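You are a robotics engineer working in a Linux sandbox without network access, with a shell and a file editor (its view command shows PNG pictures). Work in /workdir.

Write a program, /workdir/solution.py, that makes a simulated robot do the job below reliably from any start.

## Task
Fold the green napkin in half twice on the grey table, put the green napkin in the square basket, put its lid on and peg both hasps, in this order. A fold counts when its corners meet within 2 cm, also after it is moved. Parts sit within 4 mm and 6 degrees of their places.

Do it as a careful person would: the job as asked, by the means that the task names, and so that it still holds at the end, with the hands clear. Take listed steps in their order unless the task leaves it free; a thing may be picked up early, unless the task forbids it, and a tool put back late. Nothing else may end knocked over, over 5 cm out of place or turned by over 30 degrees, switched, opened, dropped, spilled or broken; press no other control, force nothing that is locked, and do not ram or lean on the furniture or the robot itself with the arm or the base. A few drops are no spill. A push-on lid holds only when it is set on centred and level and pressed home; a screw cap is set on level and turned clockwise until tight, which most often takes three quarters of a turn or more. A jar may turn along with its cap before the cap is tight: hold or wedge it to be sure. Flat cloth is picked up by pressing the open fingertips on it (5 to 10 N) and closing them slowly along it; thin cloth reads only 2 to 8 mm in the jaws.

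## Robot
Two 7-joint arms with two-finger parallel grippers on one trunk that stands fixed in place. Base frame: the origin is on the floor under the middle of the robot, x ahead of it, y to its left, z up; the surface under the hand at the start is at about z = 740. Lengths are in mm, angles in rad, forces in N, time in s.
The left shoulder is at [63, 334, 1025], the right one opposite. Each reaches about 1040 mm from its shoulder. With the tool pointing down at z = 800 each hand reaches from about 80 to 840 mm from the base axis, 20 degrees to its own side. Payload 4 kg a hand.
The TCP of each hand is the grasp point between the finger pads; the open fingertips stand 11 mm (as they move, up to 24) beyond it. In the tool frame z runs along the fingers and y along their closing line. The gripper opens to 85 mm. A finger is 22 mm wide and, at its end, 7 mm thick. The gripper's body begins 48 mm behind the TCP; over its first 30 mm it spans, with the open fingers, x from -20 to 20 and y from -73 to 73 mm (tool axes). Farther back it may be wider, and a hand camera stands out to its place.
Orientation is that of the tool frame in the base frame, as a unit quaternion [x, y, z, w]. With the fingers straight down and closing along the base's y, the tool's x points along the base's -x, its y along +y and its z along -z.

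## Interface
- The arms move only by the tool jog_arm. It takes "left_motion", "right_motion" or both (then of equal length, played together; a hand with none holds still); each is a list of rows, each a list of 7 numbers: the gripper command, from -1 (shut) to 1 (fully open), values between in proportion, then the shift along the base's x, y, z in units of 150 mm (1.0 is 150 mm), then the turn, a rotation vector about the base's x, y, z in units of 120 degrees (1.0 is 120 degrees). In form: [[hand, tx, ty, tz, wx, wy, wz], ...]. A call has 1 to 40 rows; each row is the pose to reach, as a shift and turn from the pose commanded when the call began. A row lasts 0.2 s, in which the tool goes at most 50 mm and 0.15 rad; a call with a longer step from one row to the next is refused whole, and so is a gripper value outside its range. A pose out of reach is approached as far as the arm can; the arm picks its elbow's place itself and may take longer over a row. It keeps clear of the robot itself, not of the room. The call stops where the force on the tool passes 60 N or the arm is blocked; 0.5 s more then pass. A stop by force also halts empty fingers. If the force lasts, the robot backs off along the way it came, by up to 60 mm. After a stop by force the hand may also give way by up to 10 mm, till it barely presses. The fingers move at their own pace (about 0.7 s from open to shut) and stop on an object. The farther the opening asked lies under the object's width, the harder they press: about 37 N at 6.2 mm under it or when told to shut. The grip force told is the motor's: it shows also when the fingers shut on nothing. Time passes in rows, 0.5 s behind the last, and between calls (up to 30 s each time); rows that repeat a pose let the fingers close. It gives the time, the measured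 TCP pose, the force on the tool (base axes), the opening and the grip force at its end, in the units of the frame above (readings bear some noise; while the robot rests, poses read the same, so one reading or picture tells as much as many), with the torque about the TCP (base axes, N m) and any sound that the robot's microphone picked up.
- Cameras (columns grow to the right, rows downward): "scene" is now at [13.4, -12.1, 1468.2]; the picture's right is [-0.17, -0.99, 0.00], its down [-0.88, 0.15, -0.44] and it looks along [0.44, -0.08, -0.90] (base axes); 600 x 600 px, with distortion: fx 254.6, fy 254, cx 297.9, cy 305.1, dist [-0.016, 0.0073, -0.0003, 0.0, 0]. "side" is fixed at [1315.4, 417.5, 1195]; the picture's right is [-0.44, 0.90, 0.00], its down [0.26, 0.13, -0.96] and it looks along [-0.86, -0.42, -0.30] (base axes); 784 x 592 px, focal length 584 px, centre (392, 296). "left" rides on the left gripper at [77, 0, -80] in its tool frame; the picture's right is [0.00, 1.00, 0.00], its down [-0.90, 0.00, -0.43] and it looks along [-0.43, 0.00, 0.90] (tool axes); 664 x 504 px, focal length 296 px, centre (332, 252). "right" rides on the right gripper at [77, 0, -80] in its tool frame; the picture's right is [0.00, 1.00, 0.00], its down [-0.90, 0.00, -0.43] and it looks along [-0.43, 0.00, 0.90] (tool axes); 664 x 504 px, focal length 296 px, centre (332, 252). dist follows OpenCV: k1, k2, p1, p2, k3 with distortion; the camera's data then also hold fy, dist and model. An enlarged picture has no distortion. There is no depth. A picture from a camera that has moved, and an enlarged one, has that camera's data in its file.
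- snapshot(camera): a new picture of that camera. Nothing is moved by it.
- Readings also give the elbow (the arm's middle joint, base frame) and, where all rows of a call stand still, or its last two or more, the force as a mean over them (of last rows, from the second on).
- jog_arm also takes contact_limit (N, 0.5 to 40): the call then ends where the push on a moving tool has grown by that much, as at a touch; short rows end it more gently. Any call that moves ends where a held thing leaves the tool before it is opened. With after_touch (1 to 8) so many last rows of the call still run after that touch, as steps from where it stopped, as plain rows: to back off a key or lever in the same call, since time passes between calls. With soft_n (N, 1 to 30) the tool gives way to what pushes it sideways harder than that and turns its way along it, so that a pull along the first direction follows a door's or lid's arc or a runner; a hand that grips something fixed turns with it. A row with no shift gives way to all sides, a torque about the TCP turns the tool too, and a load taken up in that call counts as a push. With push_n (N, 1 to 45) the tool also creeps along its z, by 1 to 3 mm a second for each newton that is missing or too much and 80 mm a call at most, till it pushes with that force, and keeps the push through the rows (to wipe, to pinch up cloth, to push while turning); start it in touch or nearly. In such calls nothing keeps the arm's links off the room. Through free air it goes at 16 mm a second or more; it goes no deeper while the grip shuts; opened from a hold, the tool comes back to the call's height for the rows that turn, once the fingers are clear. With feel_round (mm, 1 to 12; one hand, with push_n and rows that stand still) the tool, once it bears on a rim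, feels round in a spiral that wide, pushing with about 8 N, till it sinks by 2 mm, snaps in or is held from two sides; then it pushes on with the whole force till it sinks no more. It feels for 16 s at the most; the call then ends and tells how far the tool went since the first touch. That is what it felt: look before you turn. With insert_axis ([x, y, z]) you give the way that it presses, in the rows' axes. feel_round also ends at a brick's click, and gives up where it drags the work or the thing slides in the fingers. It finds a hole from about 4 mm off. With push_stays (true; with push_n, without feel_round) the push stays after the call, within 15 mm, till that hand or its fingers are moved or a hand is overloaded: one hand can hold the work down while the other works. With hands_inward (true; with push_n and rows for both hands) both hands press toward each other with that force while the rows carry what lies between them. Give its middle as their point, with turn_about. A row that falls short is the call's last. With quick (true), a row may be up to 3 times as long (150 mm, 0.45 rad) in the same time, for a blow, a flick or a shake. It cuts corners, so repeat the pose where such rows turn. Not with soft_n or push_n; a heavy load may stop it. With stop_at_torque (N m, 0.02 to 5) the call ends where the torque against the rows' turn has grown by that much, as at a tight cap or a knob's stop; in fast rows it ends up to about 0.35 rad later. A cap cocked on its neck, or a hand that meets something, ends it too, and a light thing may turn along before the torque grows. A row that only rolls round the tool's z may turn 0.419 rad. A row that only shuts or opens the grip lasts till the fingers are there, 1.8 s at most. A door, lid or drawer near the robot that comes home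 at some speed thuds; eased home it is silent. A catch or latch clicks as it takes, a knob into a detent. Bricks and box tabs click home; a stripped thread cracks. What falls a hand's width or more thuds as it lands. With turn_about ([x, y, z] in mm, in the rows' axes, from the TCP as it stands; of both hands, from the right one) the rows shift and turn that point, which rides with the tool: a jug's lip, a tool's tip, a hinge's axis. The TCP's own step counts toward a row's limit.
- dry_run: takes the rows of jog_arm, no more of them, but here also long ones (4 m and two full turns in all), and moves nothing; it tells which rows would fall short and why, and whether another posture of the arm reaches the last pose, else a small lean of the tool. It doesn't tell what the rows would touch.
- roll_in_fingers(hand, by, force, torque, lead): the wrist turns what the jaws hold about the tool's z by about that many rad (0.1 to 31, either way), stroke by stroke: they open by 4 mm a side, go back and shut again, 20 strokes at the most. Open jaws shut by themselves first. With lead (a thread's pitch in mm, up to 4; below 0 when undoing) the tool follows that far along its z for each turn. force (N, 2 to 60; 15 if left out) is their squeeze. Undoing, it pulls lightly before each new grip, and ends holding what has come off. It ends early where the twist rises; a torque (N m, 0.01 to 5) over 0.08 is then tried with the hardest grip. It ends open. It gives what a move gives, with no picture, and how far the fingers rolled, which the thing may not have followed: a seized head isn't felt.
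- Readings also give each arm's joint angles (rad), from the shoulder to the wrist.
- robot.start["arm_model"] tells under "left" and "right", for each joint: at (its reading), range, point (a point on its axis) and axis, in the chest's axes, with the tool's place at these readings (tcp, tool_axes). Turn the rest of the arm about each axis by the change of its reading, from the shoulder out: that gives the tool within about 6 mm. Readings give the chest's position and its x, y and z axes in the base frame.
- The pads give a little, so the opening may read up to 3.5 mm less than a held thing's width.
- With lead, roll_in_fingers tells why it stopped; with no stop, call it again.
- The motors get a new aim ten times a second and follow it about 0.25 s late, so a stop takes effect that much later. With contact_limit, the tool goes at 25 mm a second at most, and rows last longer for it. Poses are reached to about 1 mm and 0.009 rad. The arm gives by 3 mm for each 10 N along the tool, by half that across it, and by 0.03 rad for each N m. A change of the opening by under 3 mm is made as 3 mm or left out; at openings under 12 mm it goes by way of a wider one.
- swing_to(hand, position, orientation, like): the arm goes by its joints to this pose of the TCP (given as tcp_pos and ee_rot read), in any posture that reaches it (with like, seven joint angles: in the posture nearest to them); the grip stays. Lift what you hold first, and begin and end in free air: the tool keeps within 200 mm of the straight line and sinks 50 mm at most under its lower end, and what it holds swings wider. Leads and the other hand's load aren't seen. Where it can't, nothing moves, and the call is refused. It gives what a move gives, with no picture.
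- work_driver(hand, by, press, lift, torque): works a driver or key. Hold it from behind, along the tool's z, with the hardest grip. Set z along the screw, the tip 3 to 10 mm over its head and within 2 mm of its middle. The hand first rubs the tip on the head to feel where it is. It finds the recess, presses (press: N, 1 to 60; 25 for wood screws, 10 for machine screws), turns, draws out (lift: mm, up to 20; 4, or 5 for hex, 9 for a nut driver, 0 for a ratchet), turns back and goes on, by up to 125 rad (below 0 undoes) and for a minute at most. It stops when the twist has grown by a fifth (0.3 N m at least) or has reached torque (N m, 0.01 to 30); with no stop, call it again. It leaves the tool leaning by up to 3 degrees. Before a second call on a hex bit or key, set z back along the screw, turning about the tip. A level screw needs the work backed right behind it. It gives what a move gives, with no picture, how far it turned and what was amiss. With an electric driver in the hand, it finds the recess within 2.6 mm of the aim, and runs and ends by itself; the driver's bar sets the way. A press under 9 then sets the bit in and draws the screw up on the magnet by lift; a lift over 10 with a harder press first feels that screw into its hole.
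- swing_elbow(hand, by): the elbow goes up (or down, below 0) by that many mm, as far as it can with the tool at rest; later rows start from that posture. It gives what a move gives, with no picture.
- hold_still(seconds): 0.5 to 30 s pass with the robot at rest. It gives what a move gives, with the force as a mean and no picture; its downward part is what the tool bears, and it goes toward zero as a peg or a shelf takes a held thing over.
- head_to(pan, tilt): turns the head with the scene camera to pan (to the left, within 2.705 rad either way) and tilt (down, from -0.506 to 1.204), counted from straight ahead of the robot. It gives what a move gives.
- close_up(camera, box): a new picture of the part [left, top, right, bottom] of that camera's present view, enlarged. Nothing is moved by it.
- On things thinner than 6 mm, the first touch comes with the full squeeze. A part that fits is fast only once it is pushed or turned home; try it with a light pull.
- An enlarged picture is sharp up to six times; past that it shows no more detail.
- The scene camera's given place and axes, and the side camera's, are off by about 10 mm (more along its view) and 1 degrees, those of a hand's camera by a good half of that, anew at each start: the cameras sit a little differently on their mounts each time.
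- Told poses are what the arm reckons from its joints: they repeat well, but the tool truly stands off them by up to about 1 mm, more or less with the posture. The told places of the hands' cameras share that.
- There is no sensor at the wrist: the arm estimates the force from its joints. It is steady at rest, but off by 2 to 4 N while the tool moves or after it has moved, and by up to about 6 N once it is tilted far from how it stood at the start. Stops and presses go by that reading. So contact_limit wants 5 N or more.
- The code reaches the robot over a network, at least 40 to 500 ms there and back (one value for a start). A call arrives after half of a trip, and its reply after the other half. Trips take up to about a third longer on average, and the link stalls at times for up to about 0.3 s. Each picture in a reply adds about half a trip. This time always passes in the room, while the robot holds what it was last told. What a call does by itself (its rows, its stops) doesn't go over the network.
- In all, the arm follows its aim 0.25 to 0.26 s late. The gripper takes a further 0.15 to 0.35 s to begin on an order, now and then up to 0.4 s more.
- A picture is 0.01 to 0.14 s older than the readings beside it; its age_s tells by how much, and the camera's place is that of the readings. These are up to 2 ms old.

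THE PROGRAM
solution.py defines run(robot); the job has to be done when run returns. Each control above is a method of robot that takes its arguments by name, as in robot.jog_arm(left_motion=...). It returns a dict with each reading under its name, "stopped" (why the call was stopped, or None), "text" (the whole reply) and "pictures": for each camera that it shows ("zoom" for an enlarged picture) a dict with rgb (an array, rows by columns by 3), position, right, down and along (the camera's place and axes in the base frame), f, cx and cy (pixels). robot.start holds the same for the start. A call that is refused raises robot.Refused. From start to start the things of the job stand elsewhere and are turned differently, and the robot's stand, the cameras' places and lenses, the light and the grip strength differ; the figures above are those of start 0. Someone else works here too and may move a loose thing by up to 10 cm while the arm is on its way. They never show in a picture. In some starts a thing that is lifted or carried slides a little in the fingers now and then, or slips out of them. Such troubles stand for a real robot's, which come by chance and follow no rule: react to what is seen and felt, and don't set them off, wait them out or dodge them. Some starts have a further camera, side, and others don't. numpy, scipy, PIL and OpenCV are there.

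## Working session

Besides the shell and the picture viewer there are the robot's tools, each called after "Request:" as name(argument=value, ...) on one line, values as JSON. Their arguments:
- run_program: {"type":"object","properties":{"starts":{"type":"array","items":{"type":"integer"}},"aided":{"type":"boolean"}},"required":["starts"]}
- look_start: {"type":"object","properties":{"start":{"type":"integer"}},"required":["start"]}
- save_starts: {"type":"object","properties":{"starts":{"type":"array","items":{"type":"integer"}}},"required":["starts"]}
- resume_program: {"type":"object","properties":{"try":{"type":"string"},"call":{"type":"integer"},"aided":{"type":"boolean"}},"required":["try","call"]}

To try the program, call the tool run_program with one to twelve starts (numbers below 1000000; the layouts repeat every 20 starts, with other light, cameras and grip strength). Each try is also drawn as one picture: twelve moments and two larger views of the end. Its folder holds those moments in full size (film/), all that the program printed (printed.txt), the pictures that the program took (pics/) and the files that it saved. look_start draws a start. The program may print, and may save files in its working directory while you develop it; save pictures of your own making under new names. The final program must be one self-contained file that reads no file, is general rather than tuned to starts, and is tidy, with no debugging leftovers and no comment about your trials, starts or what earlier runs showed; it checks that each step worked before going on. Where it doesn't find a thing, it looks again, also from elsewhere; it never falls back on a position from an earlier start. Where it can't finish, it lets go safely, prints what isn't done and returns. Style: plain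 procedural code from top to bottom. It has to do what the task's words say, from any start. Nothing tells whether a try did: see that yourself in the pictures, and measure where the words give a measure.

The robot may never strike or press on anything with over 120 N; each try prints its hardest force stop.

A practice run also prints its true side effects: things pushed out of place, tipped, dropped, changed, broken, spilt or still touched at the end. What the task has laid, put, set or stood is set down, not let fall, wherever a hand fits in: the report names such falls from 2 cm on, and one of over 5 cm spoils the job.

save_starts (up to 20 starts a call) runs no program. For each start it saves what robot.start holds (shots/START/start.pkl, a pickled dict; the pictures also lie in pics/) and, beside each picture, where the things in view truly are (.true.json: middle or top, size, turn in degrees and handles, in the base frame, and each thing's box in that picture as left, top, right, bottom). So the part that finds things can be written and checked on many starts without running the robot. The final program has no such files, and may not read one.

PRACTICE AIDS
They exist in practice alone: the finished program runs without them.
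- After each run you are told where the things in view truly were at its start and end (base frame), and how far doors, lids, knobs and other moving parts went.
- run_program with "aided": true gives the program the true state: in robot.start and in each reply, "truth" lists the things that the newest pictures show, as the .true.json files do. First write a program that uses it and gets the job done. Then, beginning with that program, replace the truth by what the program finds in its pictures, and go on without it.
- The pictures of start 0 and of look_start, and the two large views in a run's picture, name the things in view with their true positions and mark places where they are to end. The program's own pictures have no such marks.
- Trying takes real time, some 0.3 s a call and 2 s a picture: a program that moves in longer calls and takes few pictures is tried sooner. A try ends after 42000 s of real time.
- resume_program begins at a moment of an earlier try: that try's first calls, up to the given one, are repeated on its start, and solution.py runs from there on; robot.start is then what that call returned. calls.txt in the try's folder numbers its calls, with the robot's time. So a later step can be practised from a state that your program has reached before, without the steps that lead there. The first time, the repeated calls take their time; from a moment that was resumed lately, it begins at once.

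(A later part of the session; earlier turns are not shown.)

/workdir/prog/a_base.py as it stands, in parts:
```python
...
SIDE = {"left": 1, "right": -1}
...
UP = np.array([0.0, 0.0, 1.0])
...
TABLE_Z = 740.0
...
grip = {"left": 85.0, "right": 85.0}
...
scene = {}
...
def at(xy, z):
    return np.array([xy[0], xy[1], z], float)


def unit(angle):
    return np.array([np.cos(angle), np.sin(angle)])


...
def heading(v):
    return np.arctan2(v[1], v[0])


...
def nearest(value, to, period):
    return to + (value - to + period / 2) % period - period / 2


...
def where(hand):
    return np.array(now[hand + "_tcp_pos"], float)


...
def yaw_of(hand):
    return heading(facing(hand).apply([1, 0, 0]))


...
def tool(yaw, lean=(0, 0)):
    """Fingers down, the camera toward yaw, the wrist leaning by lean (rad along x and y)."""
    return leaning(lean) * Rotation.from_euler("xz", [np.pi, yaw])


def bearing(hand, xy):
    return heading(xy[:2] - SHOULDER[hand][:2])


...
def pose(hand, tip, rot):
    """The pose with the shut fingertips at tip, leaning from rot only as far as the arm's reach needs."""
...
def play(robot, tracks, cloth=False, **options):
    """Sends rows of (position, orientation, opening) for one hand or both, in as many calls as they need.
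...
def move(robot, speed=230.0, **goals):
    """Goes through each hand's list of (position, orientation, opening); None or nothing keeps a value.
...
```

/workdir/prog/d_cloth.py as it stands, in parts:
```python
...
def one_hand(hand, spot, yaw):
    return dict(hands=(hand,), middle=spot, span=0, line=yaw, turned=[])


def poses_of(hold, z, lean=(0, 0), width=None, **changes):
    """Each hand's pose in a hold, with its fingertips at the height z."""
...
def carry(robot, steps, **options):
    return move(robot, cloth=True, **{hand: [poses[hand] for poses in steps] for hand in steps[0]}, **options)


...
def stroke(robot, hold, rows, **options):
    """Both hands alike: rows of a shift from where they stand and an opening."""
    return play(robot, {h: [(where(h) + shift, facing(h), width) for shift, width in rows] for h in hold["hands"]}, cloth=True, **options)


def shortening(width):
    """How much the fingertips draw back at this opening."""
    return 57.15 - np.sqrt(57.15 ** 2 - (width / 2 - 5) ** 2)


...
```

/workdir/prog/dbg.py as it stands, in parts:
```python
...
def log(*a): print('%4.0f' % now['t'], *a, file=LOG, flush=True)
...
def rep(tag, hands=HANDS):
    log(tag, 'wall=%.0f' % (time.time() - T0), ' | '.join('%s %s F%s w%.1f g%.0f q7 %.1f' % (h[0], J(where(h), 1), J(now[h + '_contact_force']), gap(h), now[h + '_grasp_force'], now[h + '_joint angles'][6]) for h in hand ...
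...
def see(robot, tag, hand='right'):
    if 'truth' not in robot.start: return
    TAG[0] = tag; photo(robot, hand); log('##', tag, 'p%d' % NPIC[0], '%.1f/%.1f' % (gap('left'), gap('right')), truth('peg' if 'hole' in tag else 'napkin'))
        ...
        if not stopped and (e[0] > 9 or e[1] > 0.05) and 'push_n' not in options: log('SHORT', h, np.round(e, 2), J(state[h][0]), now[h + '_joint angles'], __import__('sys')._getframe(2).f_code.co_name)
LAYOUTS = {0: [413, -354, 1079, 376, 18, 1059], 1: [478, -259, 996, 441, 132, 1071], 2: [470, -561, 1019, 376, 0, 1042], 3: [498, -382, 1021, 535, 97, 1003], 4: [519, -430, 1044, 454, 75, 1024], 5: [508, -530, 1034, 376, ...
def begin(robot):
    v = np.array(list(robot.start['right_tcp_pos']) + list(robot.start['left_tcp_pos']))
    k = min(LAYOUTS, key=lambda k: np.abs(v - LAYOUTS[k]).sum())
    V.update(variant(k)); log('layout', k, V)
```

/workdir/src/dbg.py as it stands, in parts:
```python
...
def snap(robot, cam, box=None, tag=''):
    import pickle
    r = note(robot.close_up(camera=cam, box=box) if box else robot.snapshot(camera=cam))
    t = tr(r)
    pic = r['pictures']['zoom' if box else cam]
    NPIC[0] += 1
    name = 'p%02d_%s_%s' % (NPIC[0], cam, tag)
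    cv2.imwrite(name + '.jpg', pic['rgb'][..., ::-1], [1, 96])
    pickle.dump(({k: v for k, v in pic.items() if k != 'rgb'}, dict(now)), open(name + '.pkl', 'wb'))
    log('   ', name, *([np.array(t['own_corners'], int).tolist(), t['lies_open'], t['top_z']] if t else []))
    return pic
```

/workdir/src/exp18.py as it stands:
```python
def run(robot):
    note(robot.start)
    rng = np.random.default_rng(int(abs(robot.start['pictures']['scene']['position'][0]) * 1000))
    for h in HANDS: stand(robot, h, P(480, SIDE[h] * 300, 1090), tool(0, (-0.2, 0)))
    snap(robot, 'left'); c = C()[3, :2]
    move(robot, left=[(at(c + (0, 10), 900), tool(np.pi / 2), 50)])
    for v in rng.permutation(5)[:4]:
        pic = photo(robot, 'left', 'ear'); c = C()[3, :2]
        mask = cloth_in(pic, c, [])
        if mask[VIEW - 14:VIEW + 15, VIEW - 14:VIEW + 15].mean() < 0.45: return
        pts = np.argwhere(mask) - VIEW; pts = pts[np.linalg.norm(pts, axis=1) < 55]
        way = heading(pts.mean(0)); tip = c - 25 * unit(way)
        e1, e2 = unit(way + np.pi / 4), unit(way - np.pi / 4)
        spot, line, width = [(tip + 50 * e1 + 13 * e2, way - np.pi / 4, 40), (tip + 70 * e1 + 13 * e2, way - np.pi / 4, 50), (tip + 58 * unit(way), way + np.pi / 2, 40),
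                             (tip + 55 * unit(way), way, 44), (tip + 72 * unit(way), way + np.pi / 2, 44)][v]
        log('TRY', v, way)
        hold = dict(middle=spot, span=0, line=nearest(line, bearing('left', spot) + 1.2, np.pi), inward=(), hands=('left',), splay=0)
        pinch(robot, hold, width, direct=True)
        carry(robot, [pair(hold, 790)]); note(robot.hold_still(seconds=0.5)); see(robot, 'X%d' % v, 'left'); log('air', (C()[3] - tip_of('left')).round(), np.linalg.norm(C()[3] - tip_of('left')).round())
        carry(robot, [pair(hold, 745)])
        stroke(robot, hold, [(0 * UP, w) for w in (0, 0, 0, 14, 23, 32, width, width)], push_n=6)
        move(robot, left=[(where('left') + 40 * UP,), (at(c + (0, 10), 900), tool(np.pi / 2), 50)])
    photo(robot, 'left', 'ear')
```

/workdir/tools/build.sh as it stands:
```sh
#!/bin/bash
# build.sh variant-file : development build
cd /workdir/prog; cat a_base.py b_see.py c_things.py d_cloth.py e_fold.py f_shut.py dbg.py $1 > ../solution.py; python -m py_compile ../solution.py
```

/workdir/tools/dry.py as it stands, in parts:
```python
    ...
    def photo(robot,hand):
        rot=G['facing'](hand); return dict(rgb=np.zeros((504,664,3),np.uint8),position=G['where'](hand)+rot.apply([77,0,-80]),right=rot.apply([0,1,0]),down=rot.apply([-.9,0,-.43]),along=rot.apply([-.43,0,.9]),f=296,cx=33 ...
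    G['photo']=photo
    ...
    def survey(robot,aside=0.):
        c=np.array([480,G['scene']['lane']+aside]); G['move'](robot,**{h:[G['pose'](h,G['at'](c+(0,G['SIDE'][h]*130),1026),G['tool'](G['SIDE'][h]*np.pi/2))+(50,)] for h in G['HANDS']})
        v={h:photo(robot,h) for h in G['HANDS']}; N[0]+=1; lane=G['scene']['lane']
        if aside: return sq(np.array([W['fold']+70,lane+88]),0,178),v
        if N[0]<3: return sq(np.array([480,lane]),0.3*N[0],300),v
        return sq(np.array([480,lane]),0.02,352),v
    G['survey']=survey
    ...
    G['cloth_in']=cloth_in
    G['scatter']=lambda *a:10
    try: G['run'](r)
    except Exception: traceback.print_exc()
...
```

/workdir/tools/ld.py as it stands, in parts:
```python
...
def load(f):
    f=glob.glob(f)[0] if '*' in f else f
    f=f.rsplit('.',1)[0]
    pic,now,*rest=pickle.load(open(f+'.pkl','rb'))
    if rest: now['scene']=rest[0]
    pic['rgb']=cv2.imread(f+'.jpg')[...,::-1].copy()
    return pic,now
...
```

```bash
cd /workdir; cat > tools/table.py <<'E'
import glob,pickle,numpy as np,re
T={}
for f in glob.glob('/workdir/shots/*/start.pkl'):
    s=pickle.load(open(f,'rb')); T[int(f.split('/')[-2])]=[round(x) for x in list(s['right_tcp_pos'])+list(s['left_tcp_pos'])]+[int(round(x)) for x in s['pictures']['scene']['position']]
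src=open('/workdir/prog/dbg.py').read()
src=re.sub(r'LAYOUTS = .*',lambda m:'LAYOUTS = '+str(dict(sorted(T.items()))),src)
src=src.replace("list(robot.start['left_tcp_pos']))","list(robot.start['left_tcp_pos']) + list(robot.start['pictures']['scene']['position']))") if "['scene']['position']" not in src else src
open('/workdir/prog/dbg.py','w').write(src); print({k:T[k] for k in (4,24,44)})
E
python tools/table.py
cat > prog/v_a.py <<'E'
def turn_out(robot, corner, way):
    hand = "left" if corner[1] > scene["lane"] else "right"
    m = V['fix'][V['fixes'] % len(V['fix'])]; V['fixes'] += 1; log('FIX', m)
    inward = unit(way); along = nearest(way, bearing(hand, corner), np.pi); cross = nearest(way + np.pi / 2, bearing(hand, corner), np.pi)
    def down(hold, width):
        return carry(robot, [poses_of(hold, z, width=width) for z in (830, 744 - shortening(width))])
    def ear(tag):
        see(robot, 'fix' + tag, hand); rep('EARW ' + tag, [hand])
    if m[0] in ('ridge', 'edge', 'sym'):
        if m[0] == 'ridge': hold = one_hand(hand, corner + m[1] * inward, along)
        if m[0] == 'sym': hold = one_hand(hand, corner + m[1] * inward, cross)
        if m[0] == 'edge':
            a, b = unit(way + np.pi / 4), unit(way - np.pi / 4)
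            hold = one_hand(hand, corner + m[1] * a + m[3] * b, nearest(heading(b), bearing(hand, corner), np.pi))
        width = m[2]; down(hold, width)
        stroke(robot, hold, [(0 * UP, w) for w in np.r_[[width] * 4, np.linspace(width, 14, int((width - 14) / 6) + 1), 7, 0, 0, 0]], push_n=9)
        ear('shut'); carry(robot, [poses_of(hold, 785)]); ear('up')
        carry(robot, [poses_of(hold, 745)])
        stroke(robot, hold, [(0 * UP, w) for w in (0, 0, 0, 14, 23, 32, 41, width, width)], push_n=6)
    if m[0] == 'cross':
        pinned = corner + m[1] * inward; hold = one_hand(hand, pinned, cross); wide = m[1]
        def at_opening(width): return poses_of(hold, TABLE_Z - shortening(width), middle=pinned - width / 2 * inward)[hand][:2]
        first, rot = at_opening(wide)
        move(robot, **{hand: [(first + z * UP, rot, wide) for z in (80, 40, 4)]})
        widths = np.r_[[wide] * 4, np.linspace(wide, 8, int(wide / 4.5)), 4, 0, 0, 0]
        play(robot, {hand: [(at_opening(max(w, 4))[0] - first + where(hand), rot, order) for w, order in zip(widths, np.r_[widths[1:], 0])]}, cloth=True, push_n=8)
        ear('shut')
        stroke(robot, hold, [(at(-inward * d, z), 0) for d, z in ((3, 10), (8, 20))]); ear('up')
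        stroke(robot, hold, [(at(-inward * d, z), w) for d, z, w in ((6, -8, 0), (10, -8, 25), (10, -8, 25), (10, -8, 25), (10, -8, 25))])
    if m[0] == 'stretch':
        hold = one_hand(hand, corner + m[1] * inward, cross); down(hold, 14)
        stroke(robot, hold, [(0 * UP, w) for w in (14, 14, 14, 14, 18, 22, 26, 30, 30, 30)], push_n=10); ear('open')
    if m[0] == 'rub':
        hold = one_hand(hand, corner + m[1] * inward, cross); down(hold, 0)
        stroke(robot, hold, [(at(inward * d, 0), 0) for d in (0, 0, 0, 0, 8, 16, 24, 24, 16, 8, 0, 0)], push_n=10); ear('rub')
    stroke(robot, hold, [(z * UP, grip[hand]) for z in (25, 60)]); ear('off')
    move(robot, **{hand: [pose(hand, at((480, scene["lane"] + SIDE[hand] * 130), 950), tool(yaw_of(hand)))]})

STARTS = [4, 24, 44, 64, 9, 29, 49, 69, 10, 0, 8, 12]
def variant(k):
    i = STARTS.index(k) if k in STARTS else 0
    return dict(fix=[('cross', 37), ('edge', 30, 40, 16), ('ridge', 66, 44), ('rub', 24), ('cross', 50), ('stretch', 22)], fixes=i, limit=380, run=290, lean0=(0.0, 0.3)[i % 2], lean1=0.45, tilt=(0.1, 0.2, 0.35)[i % 3], attempts=1, slack=2,
                nudge=(6, 4)[i // 2 % 2], nyaw=np.pi / 4, path=((44, 180, 812), (44, 130, 820), (44, 80, 820), (44, 20, 810), (32, -35, 795), (-8, -62, 775), (-62, -72, 753)))
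E
sed -i 's/^        if V.get(.nocloth.): steps.pop(0)  #D/&\n        if V.get("nolid"): del steps[1:]  #D/' prog/f_shut.py
sed -i 's/attempts=1, slack=2,/attempts=1, slack=2, nolid=False,/' prog/v_a.py
tools/build.sh v_a.py
python - <<'E'
s=open('/workdir/tools/dry.py').read()
s=s.replace("    G['scatter']=lambda *a:10\n","""    rp=G['read_pattern']; E=[0]
    def read_pattern(v,c):
        a,b,p=rp(v,c); E[0]+=1
        if E[0]<=6: i=E[0]%4; a=a.copy(); a[i]+=10*G['CORNERS'][i]
        return a,b,p
    G['read_pattern']=read_pattern
    bg=G['begin']
    def begin(robot): bg(robot); G['V']['limit']=9999
    G['begin']=begin
""")
s=s.replace("return sq(np.array([480,lane]),0.02,352),v","return sq(np.array([480,lane]),0.02,352),v")
open('/workdir/tools/dry.py','w').write(s)
E
python tools/dry.py 4 9 0 12 8 10 19 2>&1 | tail -20; grep -v "EARW\|LOCATE\|SHAPE\|FLAT" /tmp/dry/log.txt | cut -c1-120 | sed -n '12,40p'
```

```text
{4: [519, -430, 1044, 454, 75, 1024, 10, -3, 1469], 24: [464, -284, 1082, 457, 56, 1012, 26, -5, 1485], 44: [532, -348, 991, 452, 84, 1062, 22, -6, 1480]}
4 t=339 done 3 lane 95 []
9 t=310 done 3 lane 52 []
0 t=337 done 3 lane 23 []
12 t=359 done 3 lane 149 []
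8 t=322 done 3 lane 25 []
10 t=327 done 3 lane 29 []
19 t=336 done 3 lane -98 []
  73 PINCH wall=0 l [325.8,-58.2,772.7] F[0,0,0] w2.4 g0 q7 2.3 | r [460.5,-269.4,772.7] F[0,0,0] w2.4 g0 q7 -2.6
  83 laid wall=0 l [407.0,73.0,769.3] F[0,0,0] w2.4 g0 q7 2.3 | r [407.0,-268.4,769.3] F[0,0,0] w2.4 g0 q7 -2.6
  93 FIX ('cross', 37)
 111 FIX ('edge', 30, 40, 16)
 128 FIX ('ridge', 66, 44)
 148 FIX ('rub', 24)
 163 FIX ('cross', 50)
 182 FIX ('stretch', 22)
 192 HOLD ('left', 'right') [619,-95] span 326 line 1.59 {'right'} 1.0
 199 PINCH wall=0 l [615.7,68.8,772.7] F[0,0,0] w2.4 g0 q7 2.3 | r [622.2,-258.6,772.7] F[0,0,0] w2.4 g0 q7 -2.6
 208 laid wall=0 l [617.0,73.0,769.3] F[0,0,0] w2.4 g0 q7 2.3 | r [617.0,-268.5,769.3] F[0,0,0] w2.4 g0 q7 -2.6
 221 PINCH wall=0 l [476.8,60.0,772.3] F[0,0,0] w2.4 g0 q7 2.3 | r [483.2,-255.4,772.3] F[0,0,0] w2.4 g0 q7 -2.6
 234 FOLD1 under [679,78] off [0,0] beyond [3,3] contrast 0.10 T 
 240 ROLL angle -0.100 top-under [11,-12] contrast 0.10 
 250 PACKET share 1.02 contrast 0.10 top [673,74] lie -0.00 tip -0 beyond [6,6] 
 261 SCOOP wall=0 l [540.0,213.9,1021.3] F[0,0,0] w50.0 g0 q7 2.3 | r [531.4,-68.4,768.2] F[0,0,0] w2.4 g0 q7 -2.6
 271 HAULED wall=0 l [540.0,213.9,1021.3] F[0,0,0] w50.0 g0 q7 2.3 | r [492.6,-508.7,777.3] F[0,0,0] w2.4 g0 q7 -2.6
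 275 PACKET share 0.99 contrast 0.10 top [645,-365] lie 0.00 tip 6 beyond [6,6] 
 275 DONE folding the napkin and putting it in the basket t=275
 280 KNOB [0.0,0.0]
 282 SHORT left [15.  0.] [487,235,766] [0.422, 0.833, -0.723, 0.677, 0.522, 1.747, 2.285] carry_lid
 283 knob wall=0 l [487.0,235.3,789.0] F[0,0,0] w25.0 g0 q7 2.3
 286 touch -0.3 wall=0 l [464.0,-50.0,781.0] F[0,0,0] w25.0 g0 q7 2.3
 297 KNOB [0.0,0.0]
 299 SHORT right [15.  0.] [464,-50,766] [0.138, 0.164, 0.656, 1.536, -0.099, 1.477, -2.62] carry_lid
 300 knob wall=0 r [464.0,-50.0,789.0] F[0,0,0] w25.0 g0 q7 -2.6
 304 touch -0.3 wall=0 r [564.0,-446.0,833.0] F[0,0,0] w25.0 g0 q7 -2.6
 307 DONE putting the lid on t=307
 308 EMPTY [[430.3,-427.2],[697.7,-464.8]] heads [] T 
```

```bash
cd /workdir; ls; wc -l solution.py prog/*.py; cat prog/v_a.py
```

```text
__pycache__
pics
prog
runs
shots
solution.py
src
start0
tools
v
  1294 solution.py
   318 prog/a_base.py
   122 prog/b_see.py
   135 prog/c_things.py
   266 prog/d_cloth.py
    36 prog/dbg.py
   226 prog/e_fold.py
   148 prog/f_shut.py
    43 prog/v_a.py
  2588 total
def turn_out(robot, corner, way):
    hand = "left" if corner[1] > scene["lane"] else "right"
    m = V['fix'][V['fixes'] % len(V['fix'])]; V['fixes'] += 1; log('FIX', m)
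    inward = unit(way); along = nearest(way, bearing(hand, corner), np.pi); cross = nearest(way + np.pi / 2, bearing(hand, corner), np.pi)
    def down(hold, width):
        return carry(robot, [poses_of(hold, z, width=width) for z in (830, 744 - shortening(width))])
    def ear(tag):
        see(robot, 'fix' + tag, hand); rep('EARW ' + tag, [hand])
    if m[0] in ('ridge', 'edge', 'sym'):
        if m[0] == 'ridge': hold = one_hand(hand, corner + m[1] * inward, along)
        if m[0] == 'sym': hold = one_hand(hand, corner + m[1] * inward, cross)
        if m[0] == 'edge':
            a, b = unit(way + np.pi / 4), unit(way - np.pi / 4)
            hold = one_hand(hand, corner + m[1] * a + m[3] * b, nearest(heading(b), bearing(hand, corner), np.pi))
        width = m[2]; down(hold, width)
        stroke(robot, hold, [(0 * UP, w) for w in np.r_[[width] * 4, np.linspace(width, 14, int((width - 14) / 6) + 1), 7, 0, 0, 0]], push_n=9)
        ear('shut'); carry(robot, [poses_of(hold, 785)]); ear('up')
        carry(robot, [poses_of(hold, 745)])
        stroke(robot, hold, [(0 * UP, w) for w in (0, 0, 0, 14, 23, 32, 41, width, width)], push_n=6)
    if m[0] == 'cross':
        pinned = corner + m[1] * inward; hold = one_hand(hand, pinned, cross); wide = m[1]
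        def at_opening(width): return poses_of(hold, TABLE_Z - shortening(width), middle=pinned - width / 2 * inward)[hand][:2]
        first, rot = at_opening(wide)
        move(robot, **{hand: [(first + z * UP, rot, wide) for z in (80, 40, 4)]})
        widths = np.r_[[wide] * 4, np.linspace(wide, 8, int(wide / 4.5)), 4, 0, 0, 0]
        play(robot, {hand: [(at_opening(max(w, 4))[0] - first + where(hand), rot, order) for w, order in zip(widths, np.r_[widths[1:], 0])]}, cloth=True, push_n=8)
        ear('shut')
        stroke(robot, hold, [(at(-inward * d, z), 0) for d, z in ((3, 10), (8, 20))]); ear('up')
        stroke(robot, hold, [(at(-inward * d, z), w) for d, z, w in ((6, -8, 0), (10, -8, 25), (10, -8, 25), (10, -8, 25), (10, -8, 25))])
    if m[0] == 'stretch':
        hold = one_hand(hand, corner + m[1] * inward, cross); down(hold, 14)
        stroke(robot, hold, [(0 * UP, w) for w in (14, 14, 14, 14, 18, 22, 26, 30, 30, 30)], push_n=10); ear('open')
    if m[0] == 'rub':
        hold = one_hand(hand, corner + m[1] * inward, cross); down(hold, 0)
        stroke(robot, hold, [(at(inward * d, 0), 0) for d in (0, 0, 0, 0, 8, 16, 24, 24, 16, 8, 0, 0)], push_n=10); ear('rub')
    stroke(robot, hold, [(z * UP, grip[hand]) for z in (25, 60)]); ear('off')
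    move(robot, **{hand: [pose(hand, at((480, scene["lane"] + SIDE[hand] * 130), 950), tool(yaw_of(hand)))]})

STARTS = [4, 24, 44, 64, 9, 29, 49, 69, 10, 0, 8, 12]
def variant(k):
    i = STARTS.index(k) if k in STARTS else 0
    return dict(fix=[('cross', 37), ('edge', 30, 40, 16), ('ridge', 66, 44), ('rub', 24), ('cross', 50), ('stretch', 22)], fixes=i, limit=380, run=290, lean0=(0.0, 0.3)[i % 2], lean1=0.45, tilt=(0.1, 0.2, 0.35)[i % 3], attempts=1, slack=2, nolid=False,
                nudge=(6, 4)[i // 2 % 2], nyaw=np.pi / 4, path=((44, 180, 812), (44, 130, 820), (44, 80, 820), (44, 20, 810), (32, -35, 795), (-8, -62, 775), (-62, -72, 753)))
```

Request:
run_program(starts=[4,24,44,64,9,29,49,69,10,0,8,12], aided=true)

```text
start 4: the program ran to its end; ended at 402 s after 243 calls; force stops 0; side effects: none; picture: runs/046_start4/film.png
truly, at the start (base frame, mm): green napkin middle [530.0, -9.0, 758.0], its own corners [[501.0, 0.0, 741.0], [434.0, -81.0, 741.0], [612.0, -126.0, 741.0], [640.0, 124.0, 741.0]], 37% lying open; grey table top [635.0, -90.0, 740.0], turned -90.0 degrees; square basket top [572.0, -274.0, 745.0], turned -7.0 degrees; plaited basket middle [572.0, -274.0, 770.0], turned -7.0 degrees; plaited lid middle [464.0, 422.0, 759.0], turned -149.0 degrees; basket peg middle [333.0, -222.0, 760.0], turned -105.0 degrees; basket peg middle [326.0, -348.0, 760.0], turned -72.0 degrees; folded blue t-shirt middle [481.0, -555.0, 771.0], turned -89.0 degrees; folded blue t-shirt middle [480.0, -563.0, 750.0], turned -91.0 degrees
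truly, at the end (base frame, mm): green napkin middle [518.0, 92.0, 741.0], its own corners [[342.0, -86.0, 742.0], [698.0, -81.0, 741.0], [696.0, 268.0, 741.0], [359.0, 247.0, 741.0]], 100% lying open; grey table top [635.0, -90.0, 740.0], turned -90.0 degrees; square basket top [572.0, -274.0, 745.0], turned -7.0 degrees; plaited basket middle [572.0, -274.0, 770.0], turned -7.0 degrees; plaited lid middle [464.0, 426.0, 759.0], turned -90.0 degrees; basket peg middle [333.0, -222.0, 760.0], turned -105.0 degrees; basket peg middle [326.0, -348.0, 760.0], turned -72.0 degrees
Stopped: time. Not done: folding the napkin and putting it in the basket, putting the lid on, pegging the hasps.

start 24: the program ran to its end; ended at 383 s after 175 calls; force stops 0; side effects: none; picture: runs/046_start24/film.png
truly, at the start (base frame, mm): green napkin middle [530.0, -9.0, 758.0], its own corners [[501.0, 0.0, 741.0], [434.0, -81.0, 741.0], [612.0, -126.0, 741.0], [640.0, 124.0, 741.0]], 37% lying open; grey table top [635.0, -90.0, 740.0], turned -90.0 degrees; square basket top [572.0, -274.0, 745.0], turned -7.0 degrees; plaited basket middle [572.0, -274.0, 770.0], turned -7.0 degrees; plaited lid middle [464.0, 422.0, 759.0], turned -149.0 degrees; basket peg middle [333.0, -222.0, 760.0], turned -105.0 degrees; basket peg middle [326.0, -348.0, 760.0], turned -72.0 degrees; folded blue t-shirt middle [481.0, -555.0, 771.0], turned -89.0 degrees; folded blue t-shirt middle [480.0, -563.0, 750.0], turned -91.0 degrees
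truly, at the end (base frame, mm): green napkin middle [509.0, 123.0, 741.0], its own corners [[339.0, -59.0, 742.0], [693.0, -46.0, 741.0], [678.0, 309.0, 741.0], [364.0, 270.0, 741.0]], 98% lying open; grey table top [635.0, -90.0, 740.0], turned -90.0 degrees; square basket top [572.0, -274.0, 745.0], turned -7.0 degrees; plaited basket middle [572.0, -274.0, 770.0], turned -7.0 degrees; plaited lid middle [462.0, 428.0, 759.0], turned -90.0 degrees; basket peg middle [333.0, -222.0, 760.0], turned -105.0 degrees; basket peg middle [326.0, -348.0, 760.0], turned -72.0 degrees
Stopped: time. Not done: folding the napkin and putting it in the basket, putting the lid on, pegging the hasps.

start 44: the program ran to its end; ended at 319 s after 172 calls; force stops 0; side effects: none; picture: runs/046_start44/film.png
truly, at the start (base frame, mm): green napkin middle [530.0, -9.0, 758.0], its own corners [[501.0, 0.0, 741.0], [434.0, -81.0, 741.0], [612.0, -126.0, 741.0], [640.0, 124.0, 741.0]], 37% lying open; grey table top [635.0, -90.0, 740.0], turned -90.0 degrees; square basket top [572.0, -274.0, 745.0], turned -7.0 degrees; plaited basket middle [572.0, -274.0, 770.0], turned -7.0 degrees; plaited lid middle [464.0, 422.0, 759.0], turned -149.0 degrees; basket peg middle [333.0, -222.0, 760.0], turned -105.0 degrees; basket peg middle [326.0, -348.0, 760.0], turned -72.0 degrees; folded blue t-shirt middle [481.0, -555.0, 771.0], turned -89.0 degrees; folded blue t-shirt middle [480.0, -563.0, 750.0], turned -91.0 degrees; small yellow t-shirt middle [843.0, -581.0, 772.0], its own corners (two of the hem, then the upper outer ends) [[764.0, -586.0, 741.0], [836.0, -577.0, 741.0], [892.0, -679.0, 741.0], [788.0, -504.0, 741.0]], the middle of its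 top edge [927.0, -603.0, 745.0], 20% lying open
truly, at the end (base frame, mm): green napkin middle [559.0, -289.0, 747.0], its own corners [[646.0, -211.0, 750.0], [642.0, -206.0, 748.0], [649.0, -207.0, 748.0], [654.0, -212.0, 748.0]], 26% lying open; grey table top [635.0, -90.0, 740.0], turned -90.0 degrees; square basket top [570.0, -276.0, 745.0], turned -6.0 degrees; plaited basket middle [570.0, -276.0, 770.0], turned -6.0 degrees; plaited lid middle [571.0, -275.0, 811.0], turned -6.0 degrees; basket peg middle [585.0, -141.0, 801.0], turned -112.0 degrees; basket peg middle [555.0, -410.0, 801.0], turned 6.0 degrees; folded blue t-shirt middle [481.0, -555.0, 771.0], turned -89.0 degrees; folded blue t-shirt middle [480.0, -563.0, 750.0], turned -91.0 degrees

start 64: the program ran to its end; ended at 401 s after 218 calls; force stops 0; side effects: none; picture: runs/046_start64/film.png
truly, at the start (base frame, mm): green napkin middle [530.0, -9.0, 758.0], its own corners [[501.0, 0.0, 741.0], [434.0, -81.0, 741.0], [612.0, -126.0, 741.0], [640.0, 124.0, 741.0]], 37% lying open; grey table top [635.0, -90.0, 740.0], turned -90.0 degrees; square basket top [572.0, -274.0, 745.0], turned -6.0 degrees; plaited basket middle [572.0, -274.0, 770.0], turned -6.0 degrees; plaited lid middle [464.0, 422.0, 759.0], turned -149.0 degrees; basket peg middle [333.0, -222.0, 760.0], turned -105.0 degrees; basket peg middle [326.0, -348.0, 760.0], turned -72.0 degrees; folded blue t-shirt middle [481.0, -555.0, 771.0], turned -89.0 degrees; folded blue t-shirt middle [480.0, -563.0, 750.0], turned -91.0 degrees
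truly, at the end (base frame, mm): green napkin middle [519.0, 118.0, 742.0], its own corners [[343.0, -57.0, 745.0], [696.0, -49.0, 741.0], [696.0, 290.0, 741.0], [367.0, 272.0, 741.0]], 96% lying open; grey table top [635.0, -90.0, 740.0], turned -90.0 degrees; square basket top [572.0, -274.0, 745.0], turned -6.0 degrees; plaited basket middle [572.0, -274.0, 770.0], turned -6.0 degrees; plaited lid middle [465.0, 434.0, 759.0], turned -87.0 degrees; basket peg middle [333.0, -222.0, 760.0], turned -105.0 degrees; basket peg middle [326.0, -348.0, 760.0], turned -72.0 degrees
Stopped: time. Not done: folding the napkin and putting it in the basket, putting the lid on, pegging the hasps.

start 9: the program ran to its end; ended at 401 s after 212 calls; force stops 0; side effects: none; picture: runs/046_start9/film.png
truly, at the start (base frame, mm): green napkin middle [568.0, 9.0, 759.0], its own corners [[525.0, 31.0, 741.0], [459.0, -59.0, 749.0], [600.0, -146.0, 741.0], [663.0, 107.0, 741.0]], 34% lying open; grey table top [635.0, -90.0, 740.0], turned -90.0 degrees; square basket top [577.0, -287.0, 745.0], turned -87.0 degrees; plaited basket middle [577.0, -287.0, 770.0], turned -87.0 degrees; plaited lid middle [487.0, 410.0, 759.0], turned -106.0 degrees; basket peg middle [343.0, -225.0, 760.0], turned -59.0 degrees; basket peg middle [358.0, -392.0, 760.0], turned -69.0 degrees; folded blue t-shirt middle [481.0, -555.0, 771.0], turned -89.0 degrees; folded blue t-shirt middle [480.0, -563.0, 750.0], turned -91.0 degrees
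truly, at the end (base frame, mm): green napkin middle [500.0, 89.0, 742.0], its own corners [[326.0, -86.0, 744.0], [682.0, -79.0, 742.0], [658.0, 271.0, 741.0], [353.0, 239.0, 744.0]], 95% lying open; grey table top [635.0, -90.0, 740.0], turned -90.0 degrees; square basket top [577.0, -287.0, 745.0], turned -87.0 degrees; plaited basket middle [577.0, -287.0, 770.0], turned -87.0 degrees; plaited lid middle [487.0, 410.0, 759.0], turned -106.0 degrees; basket peg middle [343.0, -225.0, 760.0], turned -59.0 degrees; basket peg middle [358.0, -392.0, 760.0], turned -69.0 degrees
Stopped: time. Not done: folding the napkin and putting it in the basket, putting the lid on, pegging the hasps.

start 29: the program ran to its end; ended at 467 s after 244 calls; force stops 0; side effects: none; picture: runs/046_start29/film.png
truly, at the start (base frame, mm): green napkin middle [568.0, 9.0, 759.0], its own corners [[525.0, 31.0, 741.0], [459.0, -59.0, 749.0], [600.0, -146.0, 741.0], [663.0, 107.0, 741.0]], 34% lying open; grey table top [635.0, -90.0, 740.0], turned -90.0 degrees; square basket top [577.0, -287.0, 745.0], turned -87.0 degrees; plaited basket middle [577.0, -287.0, 770.0], turned -87.0 degrees; plaited lid middle [487.0, 410.0, 759.0], turned -106.0 degrees; basket peg middle [343.0, -225.0, 760.0], turned -59.0 degrees; basket peg middle [358.0, -392.0, 760.0], turned -69.0 degrees; folded blue t-shirt middle [481.0, -555.0, 771.0], turned -89.0 degrees; folded blue t-shirt middle [480.0, -563.0, 750.0], turned -91.0 degrees
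truly, at the end (base frame, mm): green napkin middle [595.0, -302.0, 751.0], its own corners [[680.0, -227.0, 746.0], [675.0, -221.0, 763.0], [668.0, -215.0, 759.0], [680.0, -225.0, 747.0]], 26% lying open; grey table top [635.0, -90.0, 740.0], turned -90.0 degrees; square basket top [571.0, -291.0, 745.0], turned -87.0 degrees; plaited basket middle [571.0, -291.0, 770.0], turned -87.0 degrees; plaited lid middle [571.0, -290.0, 811.0], turned -87.0 degrees; basket peg middle [706.0, -283.0, 801.0], turned -78.0 degrees; basket peg middle [437.0, -298.0, 801.0], turned -49.0 degrees; folded blue t-shirt middle [481.0, -555.0, 771.0], turned -89.0 degrees; folded blue t-shirt middle [480.0, -563.0, 750.0], turned -91.0 degrees

start 49: the program ran to its end; ended at 386 s after 185 calls; force stops 0; side effects: none; picture: runs/046_start49/film.png
truly, at the start (base frame, mm): green napkin middle [568.0, 9.0, 759.0], its own corners [[525.0, 31.0, 741.0], [459.0, -59.0, 749.0], [600.0, -146.0, 741.0], [663.0, 107.0, 741.0]], 34% lying open; grey table top [635.0, -90.0, 740.0], turned -90.0 degrees; square basket top [577.0, -287.0, 745.0], turned -87.0 degrees; plaited basket middle [577.0, -287.0, 770.0], turned -87.0 degrees; plaited lid middle [487.0, 410.0, 759.0], turned -106.0 degrees; basket peg middle [343.0, -225.0, 760.0], turned -59.0 degrees; basket peg middle [358.0, -392.0, 760.0], turned -69.0 degrees; folded blue t-shirt middle [481.0, -555.0, 771.0], turned -89.0 degrees; folded blue t-shirt middle [480.0, -563.0, 750.0], turned -91.0 degrees
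truly, at the end (base frame, mm): green napkin middle [566.0, -304.0, 747.0], its own corners [[642.0, -216.0, 752.0], [638.0, -212.0, 752.0], [640.0, -209.0, 752.0], [644.0, -212.0, 746.0]], 26% lying open; grey table top [635.0, -90.0, 740.0], turned -90.0 degrees; square basket top [572.0, -293.0, 745.0], turned -86.0 degrees; plaited basket middle [572.0, -293.0, 770.0], turned -86.0 degrees; plaited lid middle [572.0, -293.0, 811.0], turned -87.0 degrees; basket peg middle [438.0, -301.0, 801.0], turned 59.0 degrees; basket peg middle [706.0, -285.0, 801.0], turned -56.0 degrees; folded blue t-shirt middle [481.0, -555.0, 771.0], turned -89.0 degrees; folded blue t-shirt middle [480.0, -563.0, 750.0], turned -91.0 degrees

start 69: the program ran to its end; ended at 398 s after 210 calls; force stops 0; side effects: none; picture: runs/046_start69/film.png
truly, at the start (base frame, mm): green napkin middle [568.0, 9.0, 759.0], its own corners [[525.0, 32.0, 741.0], [459.0, -59.0, 749.0], [600.0, -146.0, 741.0], [663.0, 107.0, 741.0]], 34% lying open; grey table top [635.0, -90.0, 740.0], turned -90.0 degrees; square basket top [577.0, -287.0, 745.0], turned -87.0 degrees; plaited basket middle [577.0, -287.0, 770.0], turned -87.0 degrees; plaited lid middle [487.0, 410.0, 759.0], turned -106.0 degrees; basket peg middle [343.0, -225.0, 760.0], turned -59.0 degrees; basket peg middle [358.0, -392.0, 760.0], turned -69.0 degrees; folded blue t-shirt middle [481.0, -555.0, 771.0], turned -89.0 degrees; folded blue t-shirt middle [480.0, -563.0, 750.0], turned -91.0 degrees
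truly, at the end (base frame, mm): green napkin middle [511.0, 50.0, 742.0], its own corners [[338.0, 222.0, 741.0], [361.0, -114.0, 741.0], [681.0, -127.0, 741.0], [664.0, 206.0, 741.0]], 90% lying open; grey table top [635.0, -90.0, 740.0], turned -90.0 degrees; square basket top [522.0, -289.0, 745.0], turned -87.0 degrees; plaited basket middle [522.0, -289.0, 770.0], turned -87.0 degrees; plaited lid middle [487.0, 410.0, 759.0], turned -106.0 degrees; basket peg middle [343.0, -225.0, 760.0], turned -59.0 degrees; basket peg middle [358.0, -392.0, 760.0], turned -69.0 degrees
Stopped: time. Not done: folding the napkin and putting it in the basket, putting the lid on, pegging the hasps.

start 10: the program ran to its end; ended at 398 s after 216 calls; force stops 0; side effects: none; picture: runs/046_start10/film.png
truly, at the start (base frame, mm): green napkin middle [570.0, 10.0, 757.0], its own corners [[535.0, 23.0, 741.0], [485.0, -81.0, 741.0], [668.0, -80.0, 741.0], [624.0, 110.0, 741.0]], 32% lying open; grey table top [635.0, -140.0, 740.0], turned -90.0 degrees; square basket top [564.0, -326.0, 745.0], turned -78.0 degrees; plaited basket middle [564.0, -326.0, 770.0], turned -78.0 degrees; plaited lid middle [449.0, 349.0, 759.0], turned 176.0 degrees; basket peg middle [340.0, -286.0, 760.0], turned -101.0 degrees; basket peg middle [325.0, -434.0, 760.0], turned -101.0 degrees; folded blue t-shirt middle [481.0, -605.0, 771.0], turned -89.0 degrees; folded blue t-shirt middle [480.0, -613.0, 750.0], turned -91.0 degrees
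truly, at the end (base frame, mm): green napkin middle [530.0, 23.0, 741.0], its own corners [[706.0, 201.0, 741.0], [352.0, 198.0, 742.0], [355.0, -155.0, 741.0], [675.0, -120.0, 743.0]], 100% lying open; grey table top [635.0, -140.0, 740.0], turned -90.0 degrees; square basket top [564.0, -326.0, 745.0], turned -78.0 degrees; plaited basket middle [564.0, -326.0, 770.0], turned -78.0 degrees; plaited lid middle [453.0, 361.0, 759.0], turned 89.0 degrees; basket peg middle [340.0, -286.0, 760.0], turned -101.0 degrees; basket peg middle [325.0, -434.0, 760.0], turned -101.0 degrees
Stopped: time. Not done: folding the napkin and putting it in the basket, putting the lid on, pegging the hasps.

start 0: the program ran to its end; ended at 453 s after 260 calls; force stops 0; side effects: none; picture: runs/046_start0/film.png
truly, at the start (base frame, mm): green napkin middle [549.0, -29.0, 759.0], its own corners [[519.0, -17.0, 741.0], [460.0, -105.0, 741.0], [591.0, -159.0, 741.0], [664.0, 84.0, 741.0]], 33% lying open; grey table top [635.0, -140.0, 740.0], turned -90.0 degrees; square basket top [550.0, -334.0, 745.0], turned -77.0 degrees; plaited basket middle [550.0, -334.0, 770.0], turned -77.0 degrees; plaited lid middle [472.0, 316.0, 759.0], turned -21.0 degrees; basket peg middle [317.0, -258.0, 760.0], turned -106.0 degrees; basket peg middle [328.0, -425.0, 760.0], turned -88.0 degrees; folded blue t-shirt middle [481.0, -605.0, 771.0], turned -89.0 degrees; folded blue t-shirt middle [480.0, -613.0, 750.0], turned -91.0 degrees
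truly, at the end (base frame, mm): green napkin middle [549.0, -352.0, 750.0], its own corners [[616.0, -277.0, 761.0], [583.0, -262.0, 760.0], [616.0, -245.0, 751.0], [623.0, -247.0, 753.0]], 26% lying open; grey table top [635.0, -140.0, 740.0], turned -90.0 degrees; square basket top [550.0, -341.0, 745.0], turned -79.0 degrees; plaited basket middle [550.0, -341.0, 770.0], turned -79.0 degrees; plaited lid middle [550.0, -341.0, 811.0], turned -79.0 degrees; basket peg middle [417.0, -368.0, 801.0], turned -132.0 degrees; basket peg middle [682.0, -314.0, 801.0], turned -71.0 degrees; folded blue t-shirt middle [481.0, -605.0, 771.0], turned -89.0 degrees; folded blue t-shirt middle [480.0, -613.0, 750.0], turned -91.0 degrees

start 8: the program ran to its end; ended at 384 s after 187 calls; force stops 0; side effects: none; picture: runs/046_start8/film.png
truly, at the start (base frame, mm): green napkin middle [423.0, 21.0, 760.0], its own corners [[402.0, 35.0, 741.0], [327.0, -40.0, 741.0], [480.0, -101.0, 741.0], [542.0, 140.0, 741.0]], 34% lying open; grey table top [585.0, -140.0, 740.0], turned -90.0 degrees; square basket top [498.0, -323.0, 745.0], turned -98.0 degrees; plaited basket middle [498.0, -323.0, 770.0], turned -98.0 degrees; plaited lid middle [414.0, 309.0, 759.0], turned 168.0 degrees; basket peg middle [292.0, -280.0, 760.0], turned -106.0 degrees; basket peg middle [281.0, -406.0, 760.0], turned -83.0 degrees; folded blue t-shirt middle [431.0, -605.0, 771.0], turned -89.0 degrees; folded blue t-shirt middle [430.0, -613.0, 750.0], turned -91.0 degrees
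truly, at the end (base frame, mm): green napkin middle [498.0, -331.0, 748.0], its own corners [[588.0, -259.0, 749.0], [587.0, -255.0, 748.0], [590.0, -258.0, 747.0], [600.0, -258.0, 746.0]], 26% lying open; grey table top [585.0, -140.0, 740.0], turned -90.0 degrees; square basket top [494.0, -327.0, 745.0], turned -98.0 degrees; plaited basket middle [494.0, -327.0, 770.0], turned -98.0 degrees; plaited lid middle [493.0, -326.0, 811.0], turned 82.0 degrees; basket peg middle [627.0, -344.0, 801.0], turned -115.0 degrees; basket peg middle [361.0, -309.0, 801.0], turned -56.0 degrees; folded blue t-shirt middle [431.0, -605.0, 771.0], turned -89.0 degrees; folded blue t-shirt middle [430.0, -613.0, 750.0], turned -91.0 degrees

start 12: the program ran to its end; ended at 414 s after 197 calls; force stops 0; side effects: none; picture: runs/046_start12/film.png
truly, at the start (base frame, mm): green napkin middle [551.0, 123.0, 760.0], its own corners [[523.0, 160.0, 741.0], [444.0, 95.0, 741.0], [570.0, -26.0, 741.0], [627.0, 196.0, 741.0]], 31% lying open; grey table top [685.0, -40.0, 740.0], turned -90.0 degrees; square basket top [615.0, -208.0, 745.0], turned -103.0 degrees; plaited basket middle [615.0, -208.0, 770.0], turned -103.0 degrees; plaited lid middle [530.0, 414.0, 759.0], turned 172.0 degrees; basket peg middle [407.0, -184.0, 760.0], turned -91.0 degrees; basket peg middle [406.0, -340.0, 760.0], turned -95.0 degrees; folded blue t-shirt middle [531.0, -505.0, 771.0], turned -89.0 degrees; folded blue t-shirt middle [530.0, -513.0, 750.0], turned -91.0 degrees
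truly, at the end (base frame, mm): green napkin middle [631.0, -216.0, 748.0], its own corners [[720.0, -150.0, 751.0], [721.0, -147.0, 749.0], [730.0, -151.0, 747.0], [740.0, -154.0, 747.0]], 27% lying open; grey table top [685.0, -40.0, 740.0], turned -90.0 degrees; square basket top [613.0, -211.0, 745.0], turned -102.0 degrees; plaited basket middle [613.0, -211.0, 770.0], turned -102.0 degrees; plaited lid middle [613.0, -211.0, 811.0], turned 78.0 degrees; basket peg middle [744.0, -240.0, 801.0], turned -109.0 degrees; basket peg middle [481.0, -182.0, 801.0], turned -79.0 degrees; folded blue t-shirt middle [531.0, -505.0, 771.0], turned -89.0 degrees
```

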